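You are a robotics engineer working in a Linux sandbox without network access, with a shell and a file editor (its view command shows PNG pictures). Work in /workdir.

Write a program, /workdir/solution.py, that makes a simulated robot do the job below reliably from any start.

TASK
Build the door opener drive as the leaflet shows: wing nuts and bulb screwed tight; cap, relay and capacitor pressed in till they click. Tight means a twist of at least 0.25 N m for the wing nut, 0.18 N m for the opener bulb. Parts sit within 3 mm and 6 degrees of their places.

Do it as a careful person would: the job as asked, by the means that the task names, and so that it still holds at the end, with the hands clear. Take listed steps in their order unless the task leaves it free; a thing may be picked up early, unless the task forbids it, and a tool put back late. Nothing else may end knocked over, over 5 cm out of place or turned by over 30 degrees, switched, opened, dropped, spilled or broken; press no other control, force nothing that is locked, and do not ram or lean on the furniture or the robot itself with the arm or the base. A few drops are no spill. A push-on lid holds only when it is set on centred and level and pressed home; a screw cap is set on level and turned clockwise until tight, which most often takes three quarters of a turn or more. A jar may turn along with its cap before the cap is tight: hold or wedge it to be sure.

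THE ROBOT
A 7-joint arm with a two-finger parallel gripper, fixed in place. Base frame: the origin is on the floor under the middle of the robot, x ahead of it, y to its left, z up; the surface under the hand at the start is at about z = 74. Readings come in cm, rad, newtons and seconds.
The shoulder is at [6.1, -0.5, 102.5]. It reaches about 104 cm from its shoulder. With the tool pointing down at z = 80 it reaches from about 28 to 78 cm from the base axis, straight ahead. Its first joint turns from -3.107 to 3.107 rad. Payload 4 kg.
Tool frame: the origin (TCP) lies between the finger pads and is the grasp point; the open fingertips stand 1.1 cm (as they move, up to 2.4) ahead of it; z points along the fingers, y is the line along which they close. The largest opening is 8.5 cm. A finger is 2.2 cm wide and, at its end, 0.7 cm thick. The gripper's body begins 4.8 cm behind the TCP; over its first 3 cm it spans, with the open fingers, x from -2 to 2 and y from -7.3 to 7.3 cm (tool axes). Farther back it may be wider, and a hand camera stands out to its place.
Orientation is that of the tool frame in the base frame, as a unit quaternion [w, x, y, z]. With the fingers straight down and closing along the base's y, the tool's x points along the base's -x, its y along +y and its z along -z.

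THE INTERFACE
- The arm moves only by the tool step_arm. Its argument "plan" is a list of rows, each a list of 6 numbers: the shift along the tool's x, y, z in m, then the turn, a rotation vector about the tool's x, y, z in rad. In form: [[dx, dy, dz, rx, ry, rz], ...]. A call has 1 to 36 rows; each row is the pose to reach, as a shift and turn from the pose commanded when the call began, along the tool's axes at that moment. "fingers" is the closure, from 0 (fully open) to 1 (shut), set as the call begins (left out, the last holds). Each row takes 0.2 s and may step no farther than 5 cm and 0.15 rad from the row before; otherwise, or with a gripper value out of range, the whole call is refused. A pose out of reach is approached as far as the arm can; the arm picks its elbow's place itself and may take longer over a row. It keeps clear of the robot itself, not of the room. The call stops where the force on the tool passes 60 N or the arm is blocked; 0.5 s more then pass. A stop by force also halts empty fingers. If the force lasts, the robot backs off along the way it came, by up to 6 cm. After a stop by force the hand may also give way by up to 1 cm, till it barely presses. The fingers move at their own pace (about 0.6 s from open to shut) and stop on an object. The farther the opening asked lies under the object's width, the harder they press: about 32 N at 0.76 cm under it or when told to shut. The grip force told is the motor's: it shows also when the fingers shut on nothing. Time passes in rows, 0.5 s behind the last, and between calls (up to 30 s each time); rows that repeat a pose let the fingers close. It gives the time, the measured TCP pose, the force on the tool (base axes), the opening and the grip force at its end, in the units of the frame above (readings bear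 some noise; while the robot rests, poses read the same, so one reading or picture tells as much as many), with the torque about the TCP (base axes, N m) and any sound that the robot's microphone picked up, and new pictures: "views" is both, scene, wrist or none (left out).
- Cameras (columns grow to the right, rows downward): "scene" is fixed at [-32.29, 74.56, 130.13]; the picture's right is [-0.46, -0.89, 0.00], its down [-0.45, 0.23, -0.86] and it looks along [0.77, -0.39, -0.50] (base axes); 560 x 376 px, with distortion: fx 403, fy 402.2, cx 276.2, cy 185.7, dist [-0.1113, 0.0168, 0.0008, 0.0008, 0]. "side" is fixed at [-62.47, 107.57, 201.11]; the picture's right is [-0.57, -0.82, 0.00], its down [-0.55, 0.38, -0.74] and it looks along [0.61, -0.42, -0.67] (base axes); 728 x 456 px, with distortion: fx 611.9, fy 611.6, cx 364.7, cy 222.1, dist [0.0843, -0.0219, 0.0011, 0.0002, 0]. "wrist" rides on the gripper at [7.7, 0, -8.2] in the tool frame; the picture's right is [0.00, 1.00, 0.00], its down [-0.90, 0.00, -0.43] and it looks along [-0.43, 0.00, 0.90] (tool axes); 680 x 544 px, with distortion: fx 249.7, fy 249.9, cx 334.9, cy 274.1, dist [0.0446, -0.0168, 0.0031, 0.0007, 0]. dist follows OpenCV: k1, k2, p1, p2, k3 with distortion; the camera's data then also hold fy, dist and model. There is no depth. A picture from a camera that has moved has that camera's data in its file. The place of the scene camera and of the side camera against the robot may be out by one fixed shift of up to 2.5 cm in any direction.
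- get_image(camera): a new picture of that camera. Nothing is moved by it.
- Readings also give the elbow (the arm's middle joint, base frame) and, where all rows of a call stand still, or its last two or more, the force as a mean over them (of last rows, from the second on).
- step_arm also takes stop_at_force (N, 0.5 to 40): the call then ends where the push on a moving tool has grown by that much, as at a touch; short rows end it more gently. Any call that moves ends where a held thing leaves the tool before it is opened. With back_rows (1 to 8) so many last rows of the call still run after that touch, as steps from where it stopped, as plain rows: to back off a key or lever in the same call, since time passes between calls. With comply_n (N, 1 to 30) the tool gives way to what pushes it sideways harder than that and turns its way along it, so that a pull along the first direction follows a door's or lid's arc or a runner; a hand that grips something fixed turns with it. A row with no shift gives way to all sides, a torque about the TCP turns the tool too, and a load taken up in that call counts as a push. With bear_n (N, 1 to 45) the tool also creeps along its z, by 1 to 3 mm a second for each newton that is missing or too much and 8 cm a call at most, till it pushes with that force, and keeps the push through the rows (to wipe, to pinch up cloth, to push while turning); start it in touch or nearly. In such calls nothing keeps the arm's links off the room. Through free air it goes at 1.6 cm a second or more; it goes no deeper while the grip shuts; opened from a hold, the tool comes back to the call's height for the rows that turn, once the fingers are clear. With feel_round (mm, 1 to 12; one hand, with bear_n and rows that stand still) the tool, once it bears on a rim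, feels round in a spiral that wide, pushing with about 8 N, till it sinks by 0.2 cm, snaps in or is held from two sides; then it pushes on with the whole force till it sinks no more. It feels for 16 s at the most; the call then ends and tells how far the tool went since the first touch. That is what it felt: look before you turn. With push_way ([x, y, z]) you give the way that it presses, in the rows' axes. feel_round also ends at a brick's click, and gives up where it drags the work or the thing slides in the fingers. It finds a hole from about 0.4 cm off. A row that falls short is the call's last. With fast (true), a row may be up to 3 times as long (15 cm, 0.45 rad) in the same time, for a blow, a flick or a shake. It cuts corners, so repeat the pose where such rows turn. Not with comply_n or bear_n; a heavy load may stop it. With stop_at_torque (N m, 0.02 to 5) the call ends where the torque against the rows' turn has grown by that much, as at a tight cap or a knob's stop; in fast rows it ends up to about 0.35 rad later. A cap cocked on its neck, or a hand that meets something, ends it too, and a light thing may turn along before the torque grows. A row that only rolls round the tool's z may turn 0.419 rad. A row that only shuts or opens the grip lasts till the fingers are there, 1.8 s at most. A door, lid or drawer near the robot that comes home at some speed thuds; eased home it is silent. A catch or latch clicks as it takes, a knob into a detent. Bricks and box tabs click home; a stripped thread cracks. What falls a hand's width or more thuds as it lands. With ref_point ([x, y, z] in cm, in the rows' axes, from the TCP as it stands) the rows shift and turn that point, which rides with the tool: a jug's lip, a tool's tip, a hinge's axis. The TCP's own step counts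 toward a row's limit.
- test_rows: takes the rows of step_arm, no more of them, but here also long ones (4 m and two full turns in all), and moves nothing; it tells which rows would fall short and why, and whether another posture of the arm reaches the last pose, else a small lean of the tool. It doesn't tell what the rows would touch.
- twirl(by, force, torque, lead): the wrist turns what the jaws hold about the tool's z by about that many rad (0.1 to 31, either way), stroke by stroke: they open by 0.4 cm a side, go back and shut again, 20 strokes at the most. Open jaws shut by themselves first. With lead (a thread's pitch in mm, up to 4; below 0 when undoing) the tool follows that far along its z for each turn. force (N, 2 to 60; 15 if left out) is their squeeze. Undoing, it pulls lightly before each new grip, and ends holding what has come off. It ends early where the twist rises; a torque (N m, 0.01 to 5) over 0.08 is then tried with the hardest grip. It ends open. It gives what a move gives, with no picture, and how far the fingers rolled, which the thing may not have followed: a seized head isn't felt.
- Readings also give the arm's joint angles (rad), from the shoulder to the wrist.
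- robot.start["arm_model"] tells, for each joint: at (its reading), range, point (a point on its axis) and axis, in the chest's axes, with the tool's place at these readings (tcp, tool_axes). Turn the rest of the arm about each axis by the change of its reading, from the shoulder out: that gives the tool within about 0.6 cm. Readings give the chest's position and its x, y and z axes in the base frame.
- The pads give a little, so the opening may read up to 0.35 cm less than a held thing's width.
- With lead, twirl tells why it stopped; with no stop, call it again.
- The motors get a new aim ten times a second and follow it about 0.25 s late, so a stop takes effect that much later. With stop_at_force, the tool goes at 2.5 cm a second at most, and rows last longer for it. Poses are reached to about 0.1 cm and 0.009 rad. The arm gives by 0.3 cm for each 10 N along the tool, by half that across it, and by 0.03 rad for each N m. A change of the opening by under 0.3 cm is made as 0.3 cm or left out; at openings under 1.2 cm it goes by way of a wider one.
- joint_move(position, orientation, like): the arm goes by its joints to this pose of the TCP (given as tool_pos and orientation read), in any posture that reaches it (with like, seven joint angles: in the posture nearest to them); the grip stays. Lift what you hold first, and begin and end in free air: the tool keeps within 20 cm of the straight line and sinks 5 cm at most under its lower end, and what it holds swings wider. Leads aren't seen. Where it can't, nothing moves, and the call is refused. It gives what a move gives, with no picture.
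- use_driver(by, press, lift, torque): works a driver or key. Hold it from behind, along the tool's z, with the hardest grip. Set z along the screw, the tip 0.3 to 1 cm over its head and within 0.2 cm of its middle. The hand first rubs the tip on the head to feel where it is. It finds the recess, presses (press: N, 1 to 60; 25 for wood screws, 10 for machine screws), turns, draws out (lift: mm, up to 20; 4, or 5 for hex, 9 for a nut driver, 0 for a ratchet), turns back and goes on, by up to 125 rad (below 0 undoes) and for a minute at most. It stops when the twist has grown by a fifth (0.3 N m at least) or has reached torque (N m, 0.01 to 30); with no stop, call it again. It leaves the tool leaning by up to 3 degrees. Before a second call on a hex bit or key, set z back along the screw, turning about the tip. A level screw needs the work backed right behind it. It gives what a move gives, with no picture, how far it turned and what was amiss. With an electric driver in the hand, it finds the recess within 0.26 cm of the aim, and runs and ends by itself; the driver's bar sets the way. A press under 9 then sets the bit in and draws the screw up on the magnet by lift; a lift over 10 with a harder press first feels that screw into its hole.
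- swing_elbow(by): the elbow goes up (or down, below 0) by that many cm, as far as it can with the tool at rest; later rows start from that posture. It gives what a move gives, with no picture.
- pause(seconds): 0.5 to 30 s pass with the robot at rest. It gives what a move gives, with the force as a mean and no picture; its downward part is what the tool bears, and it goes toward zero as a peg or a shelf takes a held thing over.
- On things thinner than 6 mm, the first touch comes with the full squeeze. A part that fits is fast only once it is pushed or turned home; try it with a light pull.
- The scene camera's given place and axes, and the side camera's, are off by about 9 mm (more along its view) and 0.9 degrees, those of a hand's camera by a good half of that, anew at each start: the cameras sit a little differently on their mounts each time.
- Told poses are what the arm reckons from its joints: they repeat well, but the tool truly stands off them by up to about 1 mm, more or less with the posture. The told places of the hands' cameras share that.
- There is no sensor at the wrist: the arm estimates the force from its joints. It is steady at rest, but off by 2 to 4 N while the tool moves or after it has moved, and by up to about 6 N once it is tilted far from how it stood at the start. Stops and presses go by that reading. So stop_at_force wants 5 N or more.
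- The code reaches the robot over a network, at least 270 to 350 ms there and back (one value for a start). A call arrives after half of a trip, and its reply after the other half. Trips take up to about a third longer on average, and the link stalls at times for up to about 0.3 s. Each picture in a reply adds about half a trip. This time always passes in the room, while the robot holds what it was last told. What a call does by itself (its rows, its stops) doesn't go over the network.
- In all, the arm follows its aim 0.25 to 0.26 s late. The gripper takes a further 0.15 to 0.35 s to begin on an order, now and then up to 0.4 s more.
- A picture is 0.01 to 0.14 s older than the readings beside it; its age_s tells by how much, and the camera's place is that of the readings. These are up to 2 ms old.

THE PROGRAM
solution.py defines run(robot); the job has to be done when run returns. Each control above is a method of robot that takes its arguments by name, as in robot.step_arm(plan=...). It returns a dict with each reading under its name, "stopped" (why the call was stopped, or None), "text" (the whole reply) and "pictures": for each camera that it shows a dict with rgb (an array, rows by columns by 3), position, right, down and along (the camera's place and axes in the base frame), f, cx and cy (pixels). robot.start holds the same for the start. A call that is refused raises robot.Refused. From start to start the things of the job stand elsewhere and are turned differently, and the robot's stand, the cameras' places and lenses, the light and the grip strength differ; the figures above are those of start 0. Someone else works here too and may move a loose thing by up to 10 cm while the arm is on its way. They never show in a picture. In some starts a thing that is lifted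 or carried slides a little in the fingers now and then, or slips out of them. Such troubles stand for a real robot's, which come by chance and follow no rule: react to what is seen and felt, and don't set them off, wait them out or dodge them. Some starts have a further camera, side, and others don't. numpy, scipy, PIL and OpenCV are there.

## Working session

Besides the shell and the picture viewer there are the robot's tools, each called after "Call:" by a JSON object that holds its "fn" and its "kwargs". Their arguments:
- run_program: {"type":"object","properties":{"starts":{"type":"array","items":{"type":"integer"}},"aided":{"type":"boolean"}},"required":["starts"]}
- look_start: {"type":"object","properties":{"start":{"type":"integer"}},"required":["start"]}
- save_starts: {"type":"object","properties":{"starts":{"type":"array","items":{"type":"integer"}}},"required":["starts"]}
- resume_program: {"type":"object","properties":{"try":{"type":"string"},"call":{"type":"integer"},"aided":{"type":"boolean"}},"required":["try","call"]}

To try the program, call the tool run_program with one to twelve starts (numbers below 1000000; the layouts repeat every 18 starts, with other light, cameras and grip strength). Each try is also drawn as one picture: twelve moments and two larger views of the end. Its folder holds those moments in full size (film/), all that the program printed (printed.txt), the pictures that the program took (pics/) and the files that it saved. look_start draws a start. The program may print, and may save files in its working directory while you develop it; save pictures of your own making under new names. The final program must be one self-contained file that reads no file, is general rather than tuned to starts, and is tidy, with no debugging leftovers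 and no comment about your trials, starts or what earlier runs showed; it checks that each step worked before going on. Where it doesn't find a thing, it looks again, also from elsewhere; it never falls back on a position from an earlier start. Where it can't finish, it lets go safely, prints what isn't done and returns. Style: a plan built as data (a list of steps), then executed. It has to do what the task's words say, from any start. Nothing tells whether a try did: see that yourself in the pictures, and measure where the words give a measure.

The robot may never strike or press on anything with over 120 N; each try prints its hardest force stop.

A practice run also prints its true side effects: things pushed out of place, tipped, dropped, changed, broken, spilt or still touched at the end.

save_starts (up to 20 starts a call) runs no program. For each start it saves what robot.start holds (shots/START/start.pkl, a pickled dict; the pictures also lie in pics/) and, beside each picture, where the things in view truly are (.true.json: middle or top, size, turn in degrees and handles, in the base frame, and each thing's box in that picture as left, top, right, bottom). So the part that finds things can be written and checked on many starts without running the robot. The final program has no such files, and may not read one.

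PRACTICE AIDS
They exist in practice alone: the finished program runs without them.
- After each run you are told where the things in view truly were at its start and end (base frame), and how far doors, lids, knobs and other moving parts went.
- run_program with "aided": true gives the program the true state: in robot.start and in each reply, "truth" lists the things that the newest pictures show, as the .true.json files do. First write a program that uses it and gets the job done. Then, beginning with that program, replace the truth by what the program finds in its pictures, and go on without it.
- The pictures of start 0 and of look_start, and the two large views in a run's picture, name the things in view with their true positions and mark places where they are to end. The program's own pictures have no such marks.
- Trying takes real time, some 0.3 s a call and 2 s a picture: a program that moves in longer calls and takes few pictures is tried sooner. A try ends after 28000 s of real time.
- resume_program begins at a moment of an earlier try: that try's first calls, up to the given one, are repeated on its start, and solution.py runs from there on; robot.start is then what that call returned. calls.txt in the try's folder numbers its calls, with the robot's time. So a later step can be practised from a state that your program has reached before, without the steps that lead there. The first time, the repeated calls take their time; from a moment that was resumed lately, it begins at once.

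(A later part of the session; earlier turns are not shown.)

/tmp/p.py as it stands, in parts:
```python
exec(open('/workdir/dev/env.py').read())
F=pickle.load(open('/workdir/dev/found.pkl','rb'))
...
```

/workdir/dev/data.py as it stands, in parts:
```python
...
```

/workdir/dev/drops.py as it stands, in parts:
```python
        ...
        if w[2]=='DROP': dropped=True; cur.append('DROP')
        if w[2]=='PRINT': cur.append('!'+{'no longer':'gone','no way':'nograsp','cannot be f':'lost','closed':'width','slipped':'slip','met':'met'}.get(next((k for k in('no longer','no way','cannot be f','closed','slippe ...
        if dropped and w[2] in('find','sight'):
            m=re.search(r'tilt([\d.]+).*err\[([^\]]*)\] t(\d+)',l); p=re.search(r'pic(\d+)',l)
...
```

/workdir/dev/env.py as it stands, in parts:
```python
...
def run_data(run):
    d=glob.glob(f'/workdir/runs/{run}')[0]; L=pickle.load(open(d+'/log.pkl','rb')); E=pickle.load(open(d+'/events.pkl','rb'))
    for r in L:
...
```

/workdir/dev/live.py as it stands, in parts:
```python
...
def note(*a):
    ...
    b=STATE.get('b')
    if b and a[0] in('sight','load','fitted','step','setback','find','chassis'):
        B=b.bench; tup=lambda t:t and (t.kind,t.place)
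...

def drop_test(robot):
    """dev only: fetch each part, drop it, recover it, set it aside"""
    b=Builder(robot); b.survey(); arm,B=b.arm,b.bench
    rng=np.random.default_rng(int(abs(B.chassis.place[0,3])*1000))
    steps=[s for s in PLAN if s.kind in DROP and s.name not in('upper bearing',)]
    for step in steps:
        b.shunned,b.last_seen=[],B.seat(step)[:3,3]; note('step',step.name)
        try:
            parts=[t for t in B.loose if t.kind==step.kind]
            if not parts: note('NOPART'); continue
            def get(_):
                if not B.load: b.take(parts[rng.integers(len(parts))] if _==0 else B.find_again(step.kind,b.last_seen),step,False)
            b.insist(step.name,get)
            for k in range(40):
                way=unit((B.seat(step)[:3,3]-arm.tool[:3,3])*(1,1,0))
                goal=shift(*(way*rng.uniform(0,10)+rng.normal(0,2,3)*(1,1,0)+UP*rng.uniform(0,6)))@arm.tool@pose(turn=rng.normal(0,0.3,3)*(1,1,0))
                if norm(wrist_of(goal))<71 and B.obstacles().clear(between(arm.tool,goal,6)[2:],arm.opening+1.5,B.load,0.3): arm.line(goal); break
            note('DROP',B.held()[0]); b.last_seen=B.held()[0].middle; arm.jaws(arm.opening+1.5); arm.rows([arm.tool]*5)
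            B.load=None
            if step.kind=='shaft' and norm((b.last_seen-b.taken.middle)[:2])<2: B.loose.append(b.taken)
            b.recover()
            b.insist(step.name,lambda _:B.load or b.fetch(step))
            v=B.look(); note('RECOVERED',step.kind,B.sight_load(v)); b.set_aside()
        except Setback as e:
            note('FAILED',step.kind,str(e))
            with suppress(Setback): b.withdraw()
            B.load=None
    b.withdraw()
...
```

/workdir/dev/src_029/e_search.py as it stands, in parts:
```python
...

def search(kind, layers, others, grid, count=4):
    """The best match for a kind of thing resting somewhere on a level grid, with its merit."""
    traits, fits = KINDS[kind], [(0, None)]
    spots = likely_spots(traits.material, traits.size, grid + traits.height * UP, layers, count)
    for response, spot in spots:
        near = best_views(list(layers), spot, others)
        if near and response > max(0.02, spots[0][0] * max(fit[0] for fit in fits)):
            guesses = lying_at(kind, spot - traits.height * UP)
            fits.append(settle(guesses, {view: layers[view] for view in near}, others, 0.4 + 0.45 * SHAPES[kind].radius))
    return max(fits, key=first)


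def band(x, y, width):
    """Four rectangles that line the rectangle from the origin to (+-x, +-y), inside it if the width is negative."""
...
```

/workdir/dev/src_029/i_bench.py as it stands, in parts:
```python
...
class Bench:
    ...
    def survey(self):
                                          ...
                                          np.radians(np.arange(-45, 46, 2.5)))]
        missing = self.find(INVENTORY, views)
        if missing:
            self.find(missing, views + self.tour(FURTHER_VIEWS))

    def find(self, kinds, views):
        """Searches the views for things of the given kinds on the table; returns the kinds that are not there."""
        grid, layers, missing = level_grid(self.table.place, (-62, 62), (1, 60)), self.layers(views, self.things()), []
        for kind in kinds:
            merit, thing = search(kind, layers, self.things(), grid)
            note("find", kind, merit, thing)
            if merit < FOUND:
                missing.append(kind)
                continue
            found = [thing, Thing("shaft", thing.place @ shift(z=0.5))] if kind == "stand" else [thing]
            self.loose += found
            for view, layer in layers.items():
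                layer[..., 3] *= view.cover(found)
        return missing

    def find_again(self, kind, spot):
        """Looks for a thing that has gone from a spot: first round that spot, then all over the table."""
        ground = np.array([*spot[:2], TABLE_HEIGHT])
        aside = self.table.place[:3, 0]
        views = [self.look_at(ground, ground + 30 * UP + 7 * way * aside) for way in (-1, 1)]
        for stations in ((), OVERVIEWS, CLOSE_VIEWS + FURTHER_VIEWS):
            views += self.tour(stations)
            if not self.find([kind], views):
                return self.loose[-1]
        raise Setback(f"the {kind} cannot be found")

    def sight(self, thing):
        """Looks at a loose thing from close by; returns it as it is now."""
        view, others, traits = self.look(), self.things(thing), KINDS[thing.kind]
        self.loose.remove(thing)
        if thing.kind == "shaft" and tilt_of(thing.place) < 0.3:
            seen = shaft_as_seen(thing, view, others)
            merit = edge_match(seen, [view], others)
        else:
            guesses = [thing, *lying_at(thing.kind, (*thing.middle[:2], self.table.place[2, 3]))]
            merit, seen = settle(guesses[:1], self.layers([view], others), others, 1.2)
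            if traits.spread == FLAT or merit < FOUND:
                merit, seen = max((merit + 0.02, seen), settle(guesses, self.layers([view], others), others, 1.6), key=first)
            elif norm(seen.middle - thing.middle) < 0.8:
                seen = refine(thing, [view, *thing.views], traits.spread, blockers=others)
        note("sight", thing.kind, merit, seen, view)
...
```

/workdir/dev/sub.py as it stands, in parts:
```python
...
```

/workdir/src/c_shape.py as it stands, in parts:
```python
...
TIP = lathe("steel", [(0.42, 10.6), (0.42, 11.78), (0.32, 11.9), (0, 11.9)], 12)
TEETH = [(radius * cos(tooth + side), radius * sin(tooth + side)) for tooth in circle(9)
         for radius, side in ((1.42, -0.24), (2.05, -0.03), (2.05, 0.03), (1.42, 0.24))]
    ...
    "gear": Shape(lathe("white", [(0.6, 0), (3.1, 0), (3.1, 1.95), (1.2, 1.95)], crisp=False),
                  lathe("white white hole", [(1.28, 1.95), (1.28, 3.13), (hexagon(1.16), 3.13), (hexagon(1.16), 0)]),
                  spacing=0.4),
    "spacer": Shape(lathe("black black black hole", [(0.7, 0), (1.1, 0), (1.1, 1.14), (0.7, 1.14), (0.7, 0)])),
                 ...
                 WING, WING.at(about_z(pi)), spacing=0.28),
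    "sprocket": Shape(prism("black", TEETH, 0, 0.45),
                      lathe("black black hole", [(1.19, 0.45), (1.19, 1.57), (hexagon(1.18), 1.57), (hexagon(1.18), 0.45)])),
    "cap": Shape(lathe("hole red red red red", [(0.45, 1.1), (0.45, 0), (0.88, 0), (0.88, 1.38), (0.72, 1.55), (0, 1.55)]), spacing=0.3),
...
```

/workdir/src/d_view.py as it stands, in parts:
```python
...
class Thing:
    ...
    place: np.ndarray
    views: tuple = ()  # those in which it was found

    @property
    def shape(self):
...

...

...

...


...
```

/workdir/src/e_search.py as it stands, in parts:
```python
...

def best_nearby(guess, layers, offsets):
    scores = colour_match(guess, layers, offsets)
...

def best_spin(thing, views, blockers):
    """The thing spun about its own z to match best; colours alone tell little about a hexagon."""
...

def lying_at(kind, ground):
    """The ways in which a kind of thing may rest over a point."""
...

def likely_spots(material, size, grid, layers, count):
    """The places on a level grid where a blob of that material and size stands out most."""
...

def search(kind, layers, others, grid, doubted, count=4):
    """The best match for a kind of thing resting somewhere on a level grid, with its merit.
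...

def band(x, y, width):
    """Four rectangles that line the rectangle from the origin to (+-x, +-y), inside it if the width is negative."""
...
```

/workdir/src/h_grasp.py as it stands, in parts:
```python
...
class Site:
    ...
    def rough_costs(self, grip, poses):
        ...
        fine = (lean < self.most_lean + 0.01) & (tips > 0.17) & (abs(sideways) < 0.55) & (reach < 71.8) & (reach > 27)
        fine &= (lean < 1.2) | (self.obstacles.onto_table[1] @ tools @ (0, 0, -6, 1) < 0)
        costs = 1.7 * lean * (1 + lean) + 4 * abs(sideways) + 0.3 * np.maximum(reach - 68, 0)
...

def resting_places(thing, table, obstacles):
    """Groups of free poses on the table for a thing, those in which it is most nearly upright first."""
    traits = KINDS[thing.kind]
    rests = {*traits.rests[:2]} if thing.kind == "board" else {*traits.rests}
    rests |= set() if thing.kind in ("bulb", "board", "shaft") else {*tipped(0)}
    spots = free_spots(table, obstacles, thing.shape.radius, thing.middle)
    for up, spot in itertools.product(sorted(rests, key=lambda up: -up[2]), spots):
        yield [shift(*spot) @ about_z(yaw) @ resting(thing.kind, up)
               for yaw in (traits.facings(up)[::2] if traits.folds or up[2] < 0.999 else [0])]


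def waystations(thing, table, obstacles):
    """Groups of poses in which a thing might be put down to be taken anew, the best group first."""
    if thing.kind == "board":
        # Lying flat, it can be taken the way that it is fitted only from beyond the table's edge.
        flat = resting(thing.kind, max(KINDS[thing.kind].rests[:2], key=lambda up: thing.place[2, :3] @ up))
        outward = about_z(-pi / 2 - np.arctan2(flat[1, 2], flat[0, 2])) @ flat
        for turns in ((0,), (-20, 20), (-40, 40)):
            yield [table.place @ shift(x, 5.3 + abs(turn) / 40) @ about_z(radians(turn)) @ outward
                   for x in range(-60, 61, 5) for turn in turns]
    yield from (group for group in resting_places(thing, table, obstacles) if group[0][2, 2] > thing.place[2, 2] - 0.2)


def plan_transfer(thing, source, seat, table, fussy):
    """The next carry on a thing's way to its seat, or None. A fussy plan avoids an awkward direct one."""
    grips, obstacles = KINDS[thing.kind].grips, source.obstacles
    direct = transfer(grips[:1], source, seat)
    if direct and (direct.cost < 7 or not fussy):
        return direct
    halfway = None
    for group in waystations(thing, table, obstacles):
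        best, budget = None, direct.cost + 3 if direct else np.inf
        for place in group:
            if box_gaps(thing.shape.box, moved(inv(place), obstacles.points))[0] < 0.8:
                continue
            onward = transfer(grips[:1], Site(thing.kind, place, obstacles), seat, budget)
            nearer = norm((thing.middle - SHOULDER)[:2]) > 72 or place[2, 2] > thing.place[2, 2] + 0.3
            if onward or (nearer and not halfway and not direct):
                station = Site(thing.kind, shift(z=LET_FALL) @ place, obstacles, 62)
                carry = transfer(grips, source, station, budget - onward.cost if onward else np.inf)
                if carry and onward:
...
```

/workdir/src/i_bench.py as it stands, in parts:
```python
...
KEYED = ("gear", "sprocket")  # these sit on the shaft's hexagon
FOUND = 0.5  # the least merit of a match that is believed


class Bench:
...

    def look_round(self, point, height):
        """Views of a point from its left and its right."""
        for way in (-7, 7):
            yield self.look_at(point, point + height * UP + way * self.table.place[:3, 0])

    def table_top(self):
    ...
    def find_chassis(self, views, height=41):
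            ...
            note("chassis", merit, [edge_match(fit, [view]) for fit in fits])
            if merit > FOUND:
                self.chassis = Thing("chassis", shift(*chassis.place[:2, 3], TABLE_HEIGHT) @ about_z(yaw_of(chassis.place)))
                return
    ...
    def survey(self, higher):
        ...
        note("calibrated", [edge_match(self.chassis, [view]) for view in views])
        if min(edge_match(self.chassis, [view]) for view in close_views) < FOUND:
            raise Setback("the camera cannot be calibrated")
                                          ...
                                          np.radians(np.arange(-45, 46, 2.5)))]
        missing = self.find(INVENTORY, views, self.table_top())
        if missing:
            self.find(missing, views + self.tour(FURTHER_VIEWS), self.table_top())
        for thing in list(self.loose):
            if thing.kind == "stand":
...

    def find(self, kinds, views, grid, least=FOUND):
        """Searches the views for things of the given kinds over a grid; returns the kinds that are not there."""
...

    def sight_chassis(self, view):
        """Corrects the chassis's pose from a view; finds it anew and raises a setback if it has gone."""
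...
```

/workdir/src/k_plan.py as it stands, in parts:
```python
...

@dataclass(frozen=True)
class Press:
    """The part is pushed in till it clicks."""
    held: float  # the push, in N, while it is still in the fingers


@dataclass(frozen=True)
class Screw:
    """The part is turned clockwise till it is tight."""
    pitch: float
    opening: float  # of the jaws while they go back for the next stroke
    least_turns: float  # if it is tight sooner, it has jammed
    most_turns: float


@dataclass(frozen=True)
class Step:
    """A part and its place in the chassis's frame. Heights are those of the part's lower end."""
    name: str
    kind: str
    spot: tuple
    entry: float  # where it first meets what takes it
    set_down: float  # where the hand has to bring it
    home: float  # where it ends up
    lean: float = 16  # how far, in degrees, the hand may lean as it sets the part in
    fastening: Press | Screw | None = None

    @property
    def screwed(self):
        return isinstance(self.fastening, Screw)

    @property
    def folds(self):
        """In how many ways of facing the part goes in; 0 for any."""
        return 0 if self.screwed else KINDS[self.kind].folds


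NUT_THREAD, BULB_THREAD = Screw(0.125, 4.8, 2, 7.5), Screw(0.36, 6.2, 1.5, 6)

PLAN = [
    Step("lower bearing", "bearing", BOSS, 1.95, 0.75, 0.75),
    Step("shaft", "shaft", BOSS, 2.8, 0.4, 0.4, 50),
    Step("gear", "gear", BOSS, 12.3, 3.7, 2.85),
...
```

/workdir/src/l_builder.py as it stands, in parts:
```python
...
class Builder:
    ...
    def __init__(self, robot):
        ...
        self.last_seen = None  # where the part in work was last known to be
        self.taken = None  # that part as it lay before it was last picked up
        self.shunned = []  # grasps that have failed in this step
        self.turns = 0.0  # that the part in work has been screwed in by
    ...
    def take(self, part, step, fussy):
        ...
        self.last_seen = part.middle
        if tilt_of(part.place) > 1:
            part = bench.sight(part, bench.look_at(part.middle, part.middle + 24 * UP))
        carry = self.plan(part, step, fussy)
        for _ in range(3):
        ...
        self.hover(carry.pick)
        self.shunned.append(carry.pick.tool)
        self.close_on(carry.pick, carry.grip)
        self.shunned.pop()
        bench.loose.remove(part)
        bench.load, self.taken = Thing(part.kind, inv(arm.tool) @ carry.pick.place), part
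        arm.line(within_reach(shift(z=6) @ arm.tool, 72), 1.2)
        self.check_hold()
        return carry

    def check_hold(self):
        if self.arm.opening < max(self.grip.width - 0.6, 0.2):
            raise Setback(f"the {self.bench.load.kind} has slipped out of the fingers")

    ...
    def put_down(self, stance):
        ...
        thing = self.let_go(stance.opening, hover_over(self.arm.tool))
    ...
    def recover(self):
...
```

View /workdir/pics/a.png

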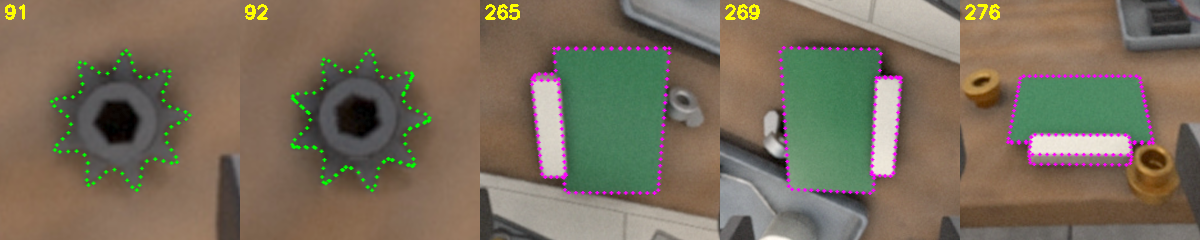

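```bash
cd /workdir; cp -r src dev/src_033; cat > /tmp/e.py <<'EOF'
exec(open('/workdir/dev/sub.py').read())
# shapes: holes seen from below
sub('c_s','''TEETH = [''','''BORE = [(0, -0.01), (hexagon(1.16), -0.01), (0.75, -0.01)]
TEETH = [''','''(hexagon(1.16), 3.13), (hexagon(1.16), 0)]),
                  spacing=0.4),''','''(hexagon(1.16), 3.13), (hexagon(1.16), 0)]),
                  lathe("hole white", BORE), spacing=0.4),''','''prism("black", TEETH, 0, 0.45),
''','''prism("black", TEETH, 0, 0.45), lathe("hole black", BORE),
''')
between_('cc_','@dataclass\nclass Kind:',None,'''@dataclass
class Kind:
    """How a kind of thing is found and held."""
    material: str  # the colour that gives it away
    size: float  # of a blob of that colour
    height: float  # of that blob
    rests: tuple  # the directions in it that may point up, the usual one first
    grips: tuple = ()  # those to fit it with
    other_grips: tuple = ()  # those that only serve to move it about
    folds: int = 0  # how many ways it fits in a turn about its z; 0 if it is round
    yaws: int = 24  # how many ways of facing are tried in a full turn
    spread: tuple = FLAT
    least: float = 0.5  # the least merit of a match that is believed
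    rights: tuple = (0, 17)  # tilts, in degrees, from which it falls back onto its foot

    def facings(self, up):
        """The turns about the vertical that look different."""
        if abs(up[2]) < 0.999:
            return circle(self.yaws)
        return circle(self.yaws)[:self.yaws // self.folds if self.folds else 1]


ACROSS, ENDWISE = (0, 0, pi / 2), (pi / 2, 0, 0)

KINDS = {
    "jig": Kind("wood", 7, 0.8, tipped(0), folds=1, yaws=48),
    "stand": Kind("wood", 5, 4.5, tipped(0), folds=4),
    "shaft": Kind("steel", 3, 1.0, tipped(90), (Grip(1.14, 9.6, 1.1, 6), Grip(1.25, 8.0, 0.35, 6, ACROSS)),
                  folds=6, yaws=48, rights=()),
    "bridge": Kind("steel", 5, 1.3, tipped(0), (Grip(3.56, 0.4, 0.75, 2),), folds=2, yaws=48, spread=LEVEL, least=0.6),
    "board": Kind("green", 7, 1.5, ((-0.088, 0.992, -0.092), *tipped(-84, 65, 0)), (Grip(6.05, 6.55, 0.4, 2, ACROSS, 1.05),),
                  (Grip(6.97, 3.485, 0.4, 2, ENDWISE),), folds=1, spread=LOOSE, least=0.62, rights=()),
    "gear": Kind("white", 6, 2.0, tipped(0, 90, 180), (Grip(2.58, 2.75, 0.55),), (Grip(6.3, 1.0, 0.7),), folds=6, yaws=36),
    "bulb": Kind("white", 4.5, 2.6, tipped(80), (Grip(4.5, 6.1, 1.1),), (Grip(4.5, 6.1, 1.1, 2, (0.4, 0, 0)),), rights=()),
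    "capacitor": Kind("yellow", 3, 2.6, tipped(90, 0, 180), (Grip(3.4, 4.5, 1.1),), (Grip(6.2, 3.1, 0.9, 2, ENDWISE),),
                      rights=(0,)),
    "relay": Kind("blue", 3, 2.4, tipped(0, 90), (Grip(2.78, 2.1, 0.8, 4),), (Grip(2.78, 1.5, 0.8, 4),), folds=4),
    "cap": Kind("red", 2, 1.3, tipped(0, 90, 180), (Grip(1.76, 1.0, 0.55),)),
    "bearing": Kind("bronze", 2.7, 1.8, tipped(0, 72, 90, 180), (Grip(2.72, 1.75, 0.36),),
                    (Grip(2.72, 1.6, 0.7), Grip(1.96, 0.5, 0.45))),
    "sprocket": Kind("black", 3.5, 0.8, tipped(0, 128, 180), (Grip(2.4, 1.2, 0.5),), (Grip(4.0, 0.25, 0.5),),
                     folds=3, yaws=36, least=0.44, rights=(0, 17, 34)),
    "spacer": Kind("black", 2.2, 1.0, tipped(0, 90), (Grip(2.2, 0.75, 0.53),), least=0.44, rights=(0, 17, 34)),
    "nut": Kind("steel", 2.2, 1.0, tipped(0, 121, 180), (Grip(0.39, 1.55, 0.45, 2),),
                (Grip(3.7, 1.5, 0.3, 2, ACROSS), Grip(1.78, 0.45, 0.3, 2)), folds=2, rights=(0, 17, 34)),
}
''')
sub('k_','Step("shaft", "shaft", BOSS, 2.8, 0.4, 0.4, 50)','Step("shaft", "shaft", BOSS, 2.8, 0.4, 0.4, 80)')
sub('h_','''        fine &= (lean < 1.2) | (self''','''        fine &= (lean < 1.2) | (height > 7) | (self''')
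between_('h_','def resting_places(',None,'''def resting_places(thing, table, obstacles):
    """Groups of free poses in which a thing may be let go on the table, the most nearly upright first."""
    traits = KINDS[thing.kind]
    rests = {*traits.rests[:2 if thing.kind == "board" else None], *tipped(*traits.rights)}
    spots = free_spots(table, obstacles, thing.shape.radius, thing.middle)
    for up, spot in itertools.product(sorted(rests, key=lambda up: -up[2]), spots):
        yield [shift(*spot) @ about_z(yaw) @ resting(thing.kind, up) for yaw in traits.facings(up)[::2]]


def settled(kind, place):
    """Where a thing comes to rest that is let go on the table in this pose."""
    if tilt_of(place) > 0.7:
        return place
    return spun_like(shift(*moved(place, SHAPES[kind].middle)[:2], TABLE_HEIGHT) @ resting(kind, UP), place)


def waystations(thing, table, obstacles):
    """Groups of poses in which a thing might be put down to be taken anew, the best group first."""
    if thing.kind == "board":
        # Lying flat, it can be taken the way that it is fitted only from beyond the table's edge.
        flat = resting(thing.kind, max(KINDS[thing.kind].rests[:2], key=lambda up: thing.place[2, :3] @ up))
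        outward = about_z(-pi / 2 - np.arctan2(flat[1, 2], flat[0, 2])) @ flat
        for turns in ((0,), (-20, 20), (-40, 40)):
            yield [table.place @ shift(x, 5.3 + abs(turn) / 40) @ about_z(radians(turn)) @ outward
                   for x in range(-60, 61, 5) for turn in turns]
    yield from (group for group in resting_places(thing, table, obstacles) if group[0][2, 2] > thing.place[2, 2] - 0.2)


def plan_transfer(thing, source, seat, table, fussy):
    """The next carry on a thing's way to its seat, or None. A fussy plan avoids an awkward direct one."""
    traits, obstacles = KINDS[thing.kind], source.obstacles
    direct = transfer(traits.grips, source, seat)
    if direct and (direct.cost < 7 or not fussy):
        return direct
    halfway = None
    for group in waystations(thing, table, obstacles):
        best, budget = None, direct.cost + 3 if direct else np.inf
        for place in group:
            if box_gaps(thing.shape.box, moved(inv(place), obstacles.points))[0] < 0.8:
                continue
            station = Site(thing.kind, shift(z=LET_FALL) @ place, obstacles, 62)
            onward = transfer(traits.grips, Site(thing.kind, settled(thing.kind, place), obstacles), seat, budget)
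            nearer = norm((thing.middle - SHOULDER)[:2]) > 72 or tilt_of(place) < tilt_of(thing.place) - 0.5
            if onward or (nearer and not halfway and not direct):
                carry = transfer(traits.grips + traits.other_grips, source, station, budget - onward.cost if onward else np.inf)
                if carry and onward:
                    best, budget = carry, carry.cost + onward.cost - 0.1
                halfway = halfway or carry
        if best:
            return best
    return direct or halfway
''')
sub('l_','Thing(thing.kind, shift(z=-LET_FALL) @ stance.place))','Thing(thing.kind, settled(thing.kind, shift(z=-LET_FALL) @ stance.place)))')
EOF
python /tmp/e.py; cat /tmp/p.py
cat > dev/chain.py <<'EOF'
# offline: can the planner bring a tipped thing to its seat?
exec(open('/workdir/dev/env.py').read())
rng=np.random.default_rng(int(sys.argv[1])); N=int(sys.argv[2])
runs=sorted(glob.glob('/workdir/runs/03[12]_start*')); EV={r:pickle.load(open(r+'/events.pkl','rb')) for r in runs}
ln=lambda t:round(np.degrees(np.arccos(np.clip(-t.tool[2,2],-1,1))))
for arg in sys.argv[3:]:
    kind,rest=arg.split(':'); step=[s for s in PLAN if s.kind==kind][0]; k=PLAN.index(step)
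    up=KINDS[kind].rests[int(rest[1:])] if rest[0]=='r' else tipped(float(rest))[0]; res=[]; t0=time.time()
    for n in range(N):
        es=[]
        while not es: es=[e for e in EV[runs[rng.integers(len(runs))]] if e['tag']=='step' and len(e['fitted'])==k]
        e=es[0]; B=Bench.__new__(Bench); th=lambda t:t and Thing(*t)
        B.table=th(e['table']); B.chassis=th(e['chassis']); B.loose=[th(t) for t in e['loose']]; B.fitted={PLAN[k]:th(v) for k,v in e['fitted'].items()}
        old=[t for t in B.loose if t.kind==kind][0]; B.loose.remove(old); ob=B.obstacles()
        while 1:
            p=old.middle*(1,1,0)+rng.normal(0,7,3)*(1,1,0)+74*UP; part=Thing(kind,shift(*p)@about_z(rng.uniform(0,7))@resting(kind,up))
            if box_gaps(part.shape.box,moved(inv(part.place),ob.points))[0]>0.5 and moved(ob.onto_table,p)[1]>3 and B.ground_under(p)[2]<74.1: break
        b=Builder.__new__(Builder); b.bench=B; b.shunned=[]; s=f'r{norm((p-SHOULDER)[:2]):.0f}'
        for c in range(5):
            try: t=b.plan(part,step,not c)
            except Setback: s+=' NONE'; break
            s+=f' w{t.grip.width}:{ln(t.pick)}>{ln(t.put)}/{np.degrees(tilt_of(t.put.place)):.0f}'
            if t.to_seat: break
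            part=Thing(kind,settled(kind,shift(z=-LET_FALL)@t.put.place))
        else: s+=' LOOP'
        res.append(s)
    print(arg,f'{(time.time()-t0)/N:.0f}s',' | '.join(res),flush=True)
EOF
(timeout 560 python dev/chain.py 0 6 shaft:90 nut:121 bearing:180 relay:90 spacer:90 > /tmp/q0.txt & timeout 560 python dev/chain.py 1 6 bearing:72 bearing:90 nut:180 sprocket:180 gear:180 board:r1 > /tmp/q1.txt; wait); cat /tmp/q0.txt /tmp/q1.txt
```

```text
exec(open('/workdir/dev/env.py').read())
F=pickle.load(open('/workdir/dev/found.pkl','rb'))
for s in eval(sys.argv[1]):
    T=[Thing(*f) for f in F[s]]; tb=T.pop(); ch=T[0]; line=[]
    for st in PLAN:
        th=[t for t in T if t.kind==st.kind and not hasattr(t,'done')][0]; T.remove(th)
        if th.kind=='cap': th.place=shift(*th.middle[:2],ch.place[2,3])
        sc=isinstance(st.fastening,Screw); z=st.set_down
        txt=''; t0=time.time(); r=norm((th.middle-SHOULDER)[:2])
        for k in range(4):
            for lw in (0,0.25,0.5):
                ob=Obstacles(tb,T,lw)
                seat=Site(st.kind,ch.place@shift(*st.spot,z),ob,st.lean+40*lw,st.entry-z+2.5,sc)
                tr=plan_transfer(th,Site(th.kind,th.place,ob),seat,tb,k==0)
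                if tr: break
                txt+='!'
            else: txt+=' FAIL'; break
            ln=lambda t:round(np.degrees(np.arccos(np.clip(-t.tool[2,2],-1,1))))
            vis=abs((inv(tr.put.place)@tr.put.tool)[2,:3]@LINE_OF_SIGHT)
            txt+=f'[{ln(tr.pick)}>{ln(tr.put)} c{tr.cost:.1f}{" E" if vis>0.87 else ""}]'
            th=Thing(th.kind,shift(z=-LET_FALL)@tr.put.place)
            if tr.to_seat: break
        th=Thing(th.kind,ch.place@shift(*st.spot,st.home)); th.done=1; T.append(th)
        if st.kind in sys.argv[2:] or '!' in txt or (len(sys.argv)==2 and (txt.count('[')!=1 or tr.cost>1.5)): line.append(f'{st.kind}({r:.0f}){txt}{time.time()-t0:.0f}s')
    print(s,' '.join(line),flush=True)
shaft:90 33s r80 NONE | r64 w1.25:0>0/90 w1.25:52>38/0 | r59 w1.25:0>0/90 w1.25:52>38/0 | r72 w1.25:7>7/90 w1.25:52>38/0 | r89 w1.25:52>38/0 | r61 w1.25:0>0/90 w1.25:52>38/0
nut:121 4s r40 w3.7:38>49/34 w0.39:0>0/0 | r67 NONE | r47 w3.7:31>56/34 w0.39:0>0/0 | r53 w3.7:31>56/34 w0.39:0>0/0 | r31 w3.7:39>48/34 w0.39:0>0/0 | r56 w3.7:39>48/34 w0.39:0>0/0
bearing:180 52s r34 w1.96:60>30/90 w2.72:75>15/0 | r36 w1.96:60>30/90 w2.72:75>15/0 | r40 w1.96:60>30/90 w2.72:75>15/0 | r60 w1.96:68>23/90 w2.72:30>60/0 w2.72:0>0/0 | r73 w1.96:68>23/90 w2.72:38>52/0 w2.72:0>0/0 | r46 w1.96:68>23/90 w2.72:30>60/0 w2.72:0>0/0
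relay:90 2s r57 w2.78:15>58/17 w2.78:0>0/0 | r71 w2.78:8>8/90 w2.78:83>7/0 | r66 w2.78:30>60/0 w2.78:0>0/0 | r36 w2.78:38>52/0 w2.78:0>0/0 | r52 w2.78:45>45/0 w2.78:0>0/0 | r33 w2.78:38>52/0 w2.78:0>0/0
spacer:90 2s r55 w2.2:30>60/0 w2.2:0>0/0 | r48 w2.2:30>43/17 w2.2:0>0/0 | r63 w2.2:15>58/17 w2.2:0>0/0 | r76 w2.2:52>38/0 w2.2:0>0/0 | r42 w2.2:30>60/0 w2.2:0>0/0 | r58 w2.2:30>60/0 w2.2:0>0/0
bearing:72 1s r39 w2.72:57>15/0 | r53 w2.72:34>38/0 w2.72:0>0/0 | r43 w2.72:12>60/0 w2.72:0>0/0 | r68 w2.72:24>52/0 w2.72:0>0/0 | r41 w2.72:57>15/0 | r40 w2.72:57>15/0
bearing:90 3s r41 w2.72:38>52/0 w2.72:0>0/0 | r66 w2.72:21>58/17 w2.72:0>0/0 | r60 w2.72:45>45/0 w2.72:0>0/0 | r61 w2.72:38>52/0 w2.72:0>0/0 | r63 w2.72:45>45/0 w2.72:0>0/0 | r38 w2.72:30>60/0 w2.72:0>0/0
nut:180 6s r69 w3.7:8>51/121 w3.7:31>56/34 w0.39:0>0/0 | r48 w3.7:8>51/121 w3.7:39>48/34 w0.39:0>0/0 | r38 w3.7:8>51/121 w3.7:39>48/34 w0.39:0>0/0 | r39 w3.7:8>51/121 w3.7:31>56/34 w0.39:0>0/0 | r42 w3.7:8>51/121 w3.7:39>48/34 w0.39:0>0/0 | r66 w3.7:8>51/121 w3.7:39>48/34 w0.39:0>0/0
sprocket:180 22s r69 w4.0:23>29/128 w4.0:53>58/17 w2.4:0>0/0 | r86 w4.0:37>25/128 w4.0:40>57/34 w2.4:0>0/0 | r41 w4.0:23>29/128 w4.0:68>43/17 w2.4:0>0/0 | r58 w4.0:23>29/128 w4.0:53>58/17 w2.4:0>0/0 | r54 w4.0:23>29/128 w4.0:53>58/17 w2.4:0>0/0 | r56 w4.0:23>29/128 w4.0:53>58/17 w2.4:0>0/0
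gear:180 28s r71 w6.3:45>45/90 w2.58:75>15/0 | r38 w6.3:60>30/90 w6.3:38>52/0 w2.58:0>0/0 | r85 w6.3:38>52/90 w2.58:75>15/0 | r93 w6.3:60>30/90 w2.58:75>15/0 | r45 w6.3:60>30/90 w6.3:38>52/0 w2.58:0>0/0 | r55 w6.3:68>37/90 w2.58:75>15/0
board:r1 7s r66 w6.05:2>2/84 w6.05:77>7/0 | r71 w6.05:6>6/84 w6.05:77>7/0 | r73 w6.05:14>14/84 w6.05:77>7/0 | r92 NONE | r53 w6.05:2>2/84 w6.05:77>7/0 | r60 w6.05:2>2/84 w6.05:77>7/0
```

```bash
cd /workdir; cat > /tmp/e.py <<'EOF'
exec(open('/workdir/dev/sub.py').read())
sub('h_','''def waystations(''','''def awkwardness(thing):
    """Grows as a thing lies more tilted, farther out, and with its top turned away from the robot."""
    outward = (thing.middle - SHOULDER)[:2]
    return tilt_of(thing.place) + 0.2 * unit(outward) @ thing.place[:2, 2] + 0.04 * max(norm(outward) - 65, 0)


def waystations(''','''        for place in group:
            if box_gaps''','''        for place in sorted(group, key=lambda place: awkwardness(Thing(thing.kind, place))):
            if box_gaps''','''            nearer = norm((thing.middle - SHOULDER)[:2]) > 72 or tilt_of(place) < tilt_of(thing.place) - 0.5
''','''            nearer = awkwardness(Thing(thing.kind, place)) < awkwardness(thing) - 0.1
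''')
between_('e_','def best_nearby(','def best_spin(','''def merit_of(thing, layers, others):
    """How well a thing matches the views, less how much of it is inside other things."""
    near = [moved(other.place, other.shape.cloud) for other in others if other.kind != "floor"]
    clash = cKDTree(np.vstack(near)).query(moved(thing.place, thing.shape.cloud), distance_upper_bound=0.3)[0] < 0.3
    unusual = thing.place[2, :3] @ KINDS[thing.kind].rests[0] < 0.95
    return ((colour_match(thing, layers, np.zeros((1, 3)))[0] + edge_match(thing, layers, others)) / 2
            - max(clash.mean() - 0.05, 0) - 0.03 * unusual)


def best_nearby(guess, layers, offsets):
    scores = colour_match(guess, layers, offsets)
    return scores.max(), guess.carried(shift(*offsets[scores.argmax()]))


def settle(guesses, layers, others, reach, tries=3):
    """The best fit that can be had from the guesses by moving them within reach and turning them a little."""
    traits, fits = KINDS[guesses[0].kind], []
    scored = sorted((best_nearby(guess, layers, square(reach, reach / 4)) for guess in guesses), key=first, reverse=True)
    for score, thing in scored[:tries]:
        if score < scored[0][0] - 0.15:
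            break
        for fineness in (2, 4):
            step = reach / 4 / fineness
            turned = (thing.turned(turn / traits.yaws / fineness) for turn in (0, -2 * pi, 2 * pi))
            _, thing = max((best_nearby(guess, layers, square(2 * step, step)) for guess in turned), key=first)
        thing = refine(thing, layers, traits.spread, blockers=others)
        fits.append((merit_of(thing, layers, others), replace(thing, views=tuple(layers))))
    return max(fits, key=first)


def leaning_fit(thing, layers, others):
    """The best fit near a thing's pose in which it leans on something."""
    fits, middle, ground = [], shift(*thing.middle), moved(thing.place, thing.shape.vertices)[:, 2].min()
    for tip in [0 * UP, *(0.25 * heading(yaw_of(thing.place) + side) for side in circle(4))]:
        guess = thing.carried(middle @ pose(turn=tip) @ inv(middle))
        guess = guess.carried(shift(z=ground - moved(guess.place, guess.shape.vertices)[:, 2].min()))
        guess = refine(guess, layers, LOOSE, blockers=others, reaches=(9, 6, 4, 3, 2, 1.5))
        fits.append((merit_of(guess, layers, others) - 0.05, guess))
    return max(fits, key=first)


''')
between_('e_','def lying_at(','def likely_spots(','''def lying_at(kind, ground, rests=None):
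    """The ways in which a kind of thing may rest over a point."""
    traits = KINDS[kind]
    return [Thing(kind, shift(*ground) @ about_z(yaw) @ resting(kind, up))
            for up in rests or traits.rests for yaw in traits.facings(up)]


def most_credible(fits, doubted):
    """The best of some fits with their merits, where those that repeat doubted ones count for less."""
    def credit(merit, thing):
        return merit - 0.07 * sum(other.kind == thing.kind and norm(other.middle - thing.middle) < 1.5
                                  and other.place[:3, 2] @ thing.place[:3, 2] > 0.9 for other in doubted)
    return max(fits, key=lambda fit: credit(*fit), default=(0, None))


''')
between_('e_','def search(','def band(','''def search(kind, layers, others, grid, count=4):
    """Matches for a kind of thing resting somewhere on a level grid, with their merits."""
    traits, fits = KINDS[kind], []
    spots = likely_spots(traits.material, traits.size, grid + traits.height * UP, layers, count)
    for response, spot in spots:
        near = best_views(list(layers), spot, others)
        if near and response > max([0.02, *(spots[0][0] * merit for merit, _ in fits)]):
            guesses = lying_at(kind, spot - traits.height * UP)
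            fits.append(settle(guesses, {view: layers[view] for view in near}, others, 0.4 + 0.45 * SHAPES[kind].radius))
    return fits


''')
sub('i_','''FOUND = 0.5  # the least merit of a match that is believed
''','''CHASSIS_MATCH = 0.5  # the least share of the chassis's outline that has to be seen where it is expected
''','''            if merit > FOUND:
                self.chassis''','''            if merit > CHASSIS_MATCH:
                self.chassis''','close_views) < FOUND','close_views) < CHASSIS_MATCH',
'''    def look_round(self, point, height):
        """Views of a point from its left and its right."""
        for way in (-7, 7):
            yield self.look_at(point, point + height * UP + way * self.table.place[:3, 0])
''','''    def look_round(self, point, height, aside=8):
        """Views of a point from three sides."""
        toward_robot = np.arctan2(*(SHOULDER - point)[1::-1])
        for side in (0, -1.8, 1.8):
            yield self.look_at(point, point + height * UP + aside * heading(toward_robot + side))
''','''        missing = self.find(INVENTORY, views, self.table_top())
        if missing:
            self.find(missing, views + self.tour(FURTHER_VIEWS), self.table_top())
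''','''        missing = self.find(INVENTORY, views)
        if missing:
            self.find(missing, views + self.tour(FURTHER_VIEWS))
''')
between_('i_','    def find(self, kinds','    def sight_chassis(','''    def find(self, kinds, views):
        """Searches the views for things of the given kinds on the table; returns the kinds that are not there."""
        layers, missing = self.layers(views, self.things()), []
        for kind in kinds:
            merit, thing = most_credible(search(kind, layers, self.things(), self.ground_under(self.table_top())), ())
            note("find", kind, merit, thing)
            if merit < KINDS[kind].least:
                missing.append(kind)
                continue
            self.loose.append(thing)
            for view, layer in layers.items():
                layer[..., 3] *= view.cover([thing])
        return missing

    def find_again(self, kind, spot):
        """Looks for a thing that has gone from a spot: first round that spot, then all over the table."""
        if kind == "shaft":
            with suppress(Setback):
                return self.shaft_in_stand()
        ground = self.ground_under(spot)
        views, grid = list(self.look_round(ground, 30)), level_grid(shift(*ground), (-18, 18), (-18, 18))
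        for stations in ([], OVERVIEWS, CLOSE_VIEWS + FURTHER_VIEWS):
            views += self.tour(stations)
            fits = search(kind, self.layers(views, self.things()), self.things(), self.ground_under(grid))
            merit, thing = most_credible(fits, self.doubted)
            note("find", kind, merit, thing)
            if merit > 0.7 * KINDS[kind].least:
                self.loose.append(thing)
                with suppress(Setback):
                    return self.inspect(thing)
            grid = self.table_top()
        raise Setback(f"the {kind} cannot be found")

    def shaft_in_stand(self):
        """The shaft upright in its stand, if it is seen there."""
        for stand in [thing for thing in self.loose if thing.kind == "stand"]:
            shaft = Thing("shaft", stand.place @ shift(z=0.5))
            self.loose.append(shaft)
            return self.sight(shaft, next(self.look_round(shaft.middle, 16, 10)))
        raise Setback("the shaft's stand has not been found")

    def revise(self, thing, merit, seen):
        """Puts what has been seen in the place of a loose thing; raises a setback if the match is too poor."""
        self.loose.remove(thing)
        if merit < KINDS[thing.kind].least:
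            self.doubted.append(thing)
            raise Setback(f"the {thing.kind} is not where it was thought to be")
        self.loose.append(seen)
        return seen

    def inspect(self, thing):
        """Looks closely at a loose thing from three sides to tell how it lies; returns it as it is."""
        others, ground = self.things(thing), self.ground_under(thing.middle)
        layers = self.layers(list(self.look_round(thing.middle, 15 + thing.shape.radius, 9)), others)
        fits = [settle([thing], layers, others, 1.2)]
        fits += [settle(lying_at(thing.kind, ground, [up]), layers, others, 1.6) for up in KINDS[thing.kind].rests]
        fits.append(leaning_fit(max(fits, key=first)[1], layers, others))
        note("inspect", thing.kind, *most_credible(fits, self.doubted), [*layers][-1], [float(merit) for merit, _ in fits])
        return self.revise(thing, *most_credible(fits, self.doubted))

    def sight(self, thing, view):
        """Corrects a loose thing's place and turn from a close view; returns it as it is now."""
        others, traits = self.things(thing), KINDS[thing.kind]
        if thing.kind == "shaft" and tilt_of(thing.place) < 0.3:
            stand = next(other for other in others if other.kind == "stand")
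            slide = refine(stand, [view], FLAT, blockers=[thing], reaches=(9, 6, 4, 2)).place @ inv(stand.place)
            seen = shaft_as_seen(thing.carried(slide), view, others)
            merit = edge_match(seen, [view], others) + 0.15  # its sides mirror what is round it
        else:
            layers = self.layers([view], others)
            merit, seen = settle([thing], layers, others, 1.2)
            if traits.spread == FLAT:
                guesses = [thing.turned(turn) for turn in traits.facings(thing.place[2, :3])]
                merit, seen = max((merit + 0.02, seen), settle(guesses, layers, others, 1.6), key=first)
            if thing.kind in KEYED and tilt_of(seen.place) < 0.1:
                seen = refine(best_spin(seen, [view], others), [view], FLAT, blockers=others, reaches=(2, 1.5))
            elif thing.views and (traits.spread != FLAT or tilt_of(thing.place) > 1):
                # One view tells little about a lean, so earlier ones count too unless this one speaks against them.
                unmoved = refine(thing, [view, *thing.views], traits.spread, blockers=others)
                unmoved = refine(unmoved, [view], SLID, blockers=others, reaches=(2, 1.5))
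                if edge_match(unmoved, [view], others) > 0.9 * edge_match(seen, [view], others):
                    seen = unmoved
        note("sight", thing.kind, merit, seen, view)
        return self.revise(thing, merit, seen)

''')
sub('l_','''        self.taken = None  # that part as it lay before it was last picked up
''','','''        if tilt_of(part.place) > 1:
            part = bench.sight(part, bench.look_at(part.middle, part.middle + 24 * UP))
''','''        if tilt_of(part.place) > 0.7 and not (part.views and arm.reading.get("pictures")):
            part = bench.inspect(part)
''','''        self.shunned.append(carry.pick.tool)
        self.close_on(carry.pick, carry.grip)
        self.shunned.pop()
        bench.loose.remove(part)
        bench.load, self.taken = Thing(part.kind, inv(arm.tool) @ carry.pick.place), part
''','''        bench.loose.remove(part)
        try:
            self.close_on(carry.pick, carry.grip)
        except Setback:
            self.shunned.append(carry.pick.tool)
            bench.doubted.append(part)
            raise
        bench.load = Thing(part.kind, inv(arm.tool) @ carry.pick.place)
''','''            if bench.load.kind == "shaft" and norm((self.last_seen - self.taken.middle)[:2]) < 2:
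                bench.loose.append(self.taken)
''','')
sub('l_','if tilt_of(part.place) > 0.7 and not (part.views and arm.reading.get("pictures")):','if tilt_of(part.place) > 0.7 and not part.inspected:')
sub('d_','''    views: tuple = ()  # those in which it was found
''','''    views: tuple = ()  # those in which it was found
    inspected: bool = False  # whether it has been looked at closely from several sides
''')
sub('i_','''        note("inspect", thing.kind, *most_credible(fits, self.doubted), [*layers][-1], [float(merit) for merit, _ in fits])
        return self.revise(thing, *most_credible(fits, self.doubted))
''','''        merit, seen = most_credible(fits, self.doubted)
        note("inspect", thing.kind, merit, seen, [*layers][-1], [float(merit) for merit, _ in fits])
        return self.revise(thing, merit, replace(seen, inspected=True))
''')
EOF
python /tmp/e.py; grep -n FOUND src/*.py
python - <<'EOF'
s=open('/workdir/dev/live.py').read()
s=s[:s.index('def drop_test')].replace("('sight','load',","('sight','inspect','load',")
s+='''def drop_test(robot):
    """dev only: drop each part once on its way, then let the program recover and fit it"""
    b=Builder(robot); b.survey(); arm,B=b.arm,b.bench
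    rng=np.random.default_rng(int(abs(B.chassis.place[0,3])*1000)+SEED); dropped=set(); take=b.take; broken=False
    def dropping(part,step,fussy):
        carry=take(part,step,fussy)
        if step in dropped or step.kind not in DROP: return carry
        dropped.add(step)
        for k in range(60):
            way=unit((B.seat(step)[:3,3]-arm.tool[:3,3])*(1,1,0))
            goal=shift(*(way*rng.uniform(0,8)+rng.normal(0,2,3)*(1,1,0)+UP*rng.uniform(-2,3)))@arm.tool@pose(turn=rng.normal(0,0.3,3)*(1,1,0))
            if norm(wrist_of(goal))<71 and moved(inv(B.table.place),goal[:3,3])[1]>10 and B.obstacles().clear(between(arm.tool,goal,6)[2:],arm.opening+1.5,B.load,0.3): arm.line(goal); break
        else: return carry
        note('DROP',B.held()[0]); arm.jaws(arm.opening+1.5); arm.rows([arm.tool]*5); raise Setback('test drop')
    b.take=dropping
    for step in PLAN:
        note('step',step.name)
        try:
            if broken and PLAN.index(step)<10:
                if step.kind not in DROP: continue
                b.shunned=[]; b.insist(step.name,lambda _:B.load or b.fetch(step)); note('RECOVERED',B.sight_load(B.look())); b.set_aside()
            else: b.carry_out(step); note('RECOVERED')
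        except Setback as e:
            note('FAILED',step.kind,str(e)); broken=True; b.withdraw()
    b.withdraw()
if globals().get('DROP'): _run=drop_test; ATTEMPTS=5
'''
open('/workdir/dev/live.py','w').write(s)
EOF
cat > solution.py <<'EOF'
RESUME=None; STOP=None; SEED=1; DROP="bearing shaft gear spacer bridge nut sprocket cap board capacitor relay".split()
exec(open('/workdir/dev/live.py').read())
EOF
sed -i "s/in('find','sight')/in('find','sight','inspect')/; s/'no longer'/'thought'/g; s/'slipped':'slip'/'slipped':'slip','test drop':'','not go into':'stuck','clicked':'noclick','should be':'unseen','in its seat':'absent'/; s/'slipped','met')/'slipped','met','test drop','not go into','clicked','should be','in its seat')/" dev/drops.py
python -c "exec(open('/workdir/solution.py').read())"; (timeout 560 python dev/chain.py 0 6 nut:121 bearing:180 > /tmp/q0.txt & timeout 560 python dev/chain.py 2 6 nut:121 shaft:90 > /tmp/q1.txt; wait); cat /tmp/q0.txt /tmp/q1.txt
```

```text
nut:121 4s r56 w3.7:31>56/34 w0.39:0>0/0 | r36 NONE | r66 w3.7:39>48/34 w0.39:0>0/0 | r33 w3.7:39>48/34 w0.39:0>0/0 | r85 w3.7:38>49/34 w0.39:0>0/0 | r38 w3.7:31>56/34 w0.39:0>0/0
bearing:180 38s r44 w1.96:60>30/90 w2.72:75>15/0 | r36 w1.96:60>30/90 w2.72:75>15/0 | r52 w1.96:68>23/90 w2.72:30>60/0 w2.72:0>0/0 | r57 w1.96:68>23/90 w2.72:30>60/0 w2.72:0>0/0 | r38 w1.96:83>25/72 w2.72:57>15/0 | r31 w1.96:83>25/72 w2.72:57>15/0
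nut:121 3s r53 w3.7:31>56/34 w0.39:0>0/0 | r40 w3.7:39>48/34 w0.39:0>0/0 | r46 w3.7:39>48/34 w0.39:0>0/0 | r52 w3.7:39>48/34 w0.39:0>0/0 | r40 w3.7:39>48/34 w0.39:0>0/0 | r32 w3.7:38>49/34 w0.39:0>0/0
shaft:90 41s r81 NONE | r76 w1.25:8>8/90 w1.25:52>38/0 | r78 w1.25:22>22/90 w1.25:52>38/0 | r75 w1.25:15>15/90 w1.25:52>38/0 | r72 w1.25:8>8/90 w1.25:52>38/0 | r78 NONE
```

```bash
cd /workdir; python - <<'EOF'
exec(open('/workdir/dev/sub.py').read())
sub('cc_','''                  folds=6, yaws=48, rights=()),''','''                  (Grip(1.25, 6.0, 0.25, 36),), folds=6, yaws=48, rights=()),''')
EOF
timeout 500 python dev/chain.py 2 8 shaft:90
```

```text
shaft:90 23s r67 w1.25:15>15/90 w1.25:52>38/0 | r69 w1.25:0>0/90 w1.25:52>38/0 | r62 w1.25:0>0/90 w1.25:45>45/0 | r75 NONE | r51 w1.25:0>0/90 w1.25:52>38/0 | r80 w1.25:15>15/90 w1.25:45>45/0 | r55 w1.25:0>0/90 w1.25:45>45/0 | r74 w1.25:7>7/90 w1.25:52>38/0
```

Call:
{"fn": "run_program", "kwargs": {"starts": [6,7,8,9,10,11], "aided": true}}

```text
start 6: the simulator could not run this start; take another

start 7: the simulator could not run this start; take another

start 8: the simulator could not run this start; take another

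start 9: the simulator could not run this start; take another

start 10: the simulator could not run this start; take another

start 11: the program ran to its end; ended at 3679 s after 1398 calls; force stops 0; side effects: do cap on the floor; picture: runs/034_start11/film.png
truly, at the start (base frame, cm): flanged bearing middle [10.2, 41.9, 75.0], turned 28.0 degrees; flanged bearing middle [18.4, 72.4, 75.0], turned -76.0 degrees; drive shaft middle [34.3, 62.6, 80.4], turned -45.0 degrees; nylon gear middle [18.4, 51.8, 75.6], turned -8.0 degrees; shaft spacer middle [26.5, 32.3, 74.6], turned 143.0 degrees; bearing bridge middle [20.9, 66.8, 75.3], turned 45.0 degrees; chain sprocket middle [59.3, 5.9, 74.8], turned 66.0 degrees; control board middle [68.4, 15.0, 74.8], turned -60.0 degrees; wing nut middle [61.4, 21.2, 75.0], turned -124.0 degrees; wing nut middle [45.5, 12.5, 75.0], turned 122.0 degrees; shaft cap middle [68.1, -0.6, 74.8], turned -9.0 degrees; motor capacitor middle [55.3, 13.1, 75.7], turned 39.0 degrees; motor relay middle [87.2, 26.3, 75.5], turned -127.0 degrees; opener bulb middle [73.8, 27.2, 75.9], turned 108.0 degrees; opener chassis middle [44.5, 37.5, 78.6], turned -45.0 degrees
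truly, at the end (base frame, cm): flanged bearing middle [42.2, 37.3, 75.8], turned -43.0 degrees; flanged bearing middle [9.1, 52.0, 75.0], turned 26.0 degrees; drive shaft middle [42.2, 37.2, 80.3], turned -106.0 degrees; nylon gear middle [29.1, 47.9, 76.6], turned 14.0 degrees; shaft spacer middle [21.3, 50.1, 74.6], turned 3.0 degrees; bearing bridge middle [22.7, 68.0, 75.3], turned 49.0 degrees; chain sprocket middle [57.4, 4.8, 74.8], turned 0.0 degrees; control board middle [49.2, 42.2, 77.9], turned -45.0 degrees; wing nut middle [61.2, -2.4, 75.0], turned 179.0 degrees; wing nut middle [46.9, 18.7, 74.7], turned 68.0 degrees; shaft cap middle [-6.0, -79.5, 0.9], turned 74.0 degrees; motor capacitor middle [48.9, 25.7, 77.5], turned 172.0 degrees; motor relay middle [31.7, 42.2, 76.8], turned 135.0 degrees; opener bulb middle [56.1, 32.3, 79.4], turned 112.0 degrees; opener chassis middle [44.6, 37.5, 78.6], turned -45.0 degrees; leaflet middle [66.5, 57.6, 87.3], turned -44.0 degrees
lower bearing: test drop
lower bearing: the part has slipped out of the fingers
lower bearing: the part has slipped out of the fingers
shaft: test drop
gear: test drop
gear: the part has slipped out of the fingers
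gear: the gear is not where it was thought to be
gear: the gear is not where it was thought to be
gear: the gear is not where it was thought to be
spacer: test drop
bridge: test drop
left wing nut: test drop
left wing nut: the part has slipped out of the fingers
left wing nut: the fingers met something on their way
left wing nut: the fingers met something on their way
left wing nut: the fingers met something on their way
right wing nut: the fingers met something on their way
right wing nut: test drop
upper bearing: test drop
sprocket: test drop
cap: test drop
cap: the part has slipped out of the fingers
cap: the cap cannot be found
cap: the cap cannot be found
cap: the cap cannot be found
board: test drop
capacitor: test drop
relay: the part has slipped out of the fingers
relay: the relay does not go into its seat
relay: the relay has not clicked
relay: the relay has not clicked
relay: the relay has not clicked
calls 1391 pics 315 clock 3679.0 real 4076
```

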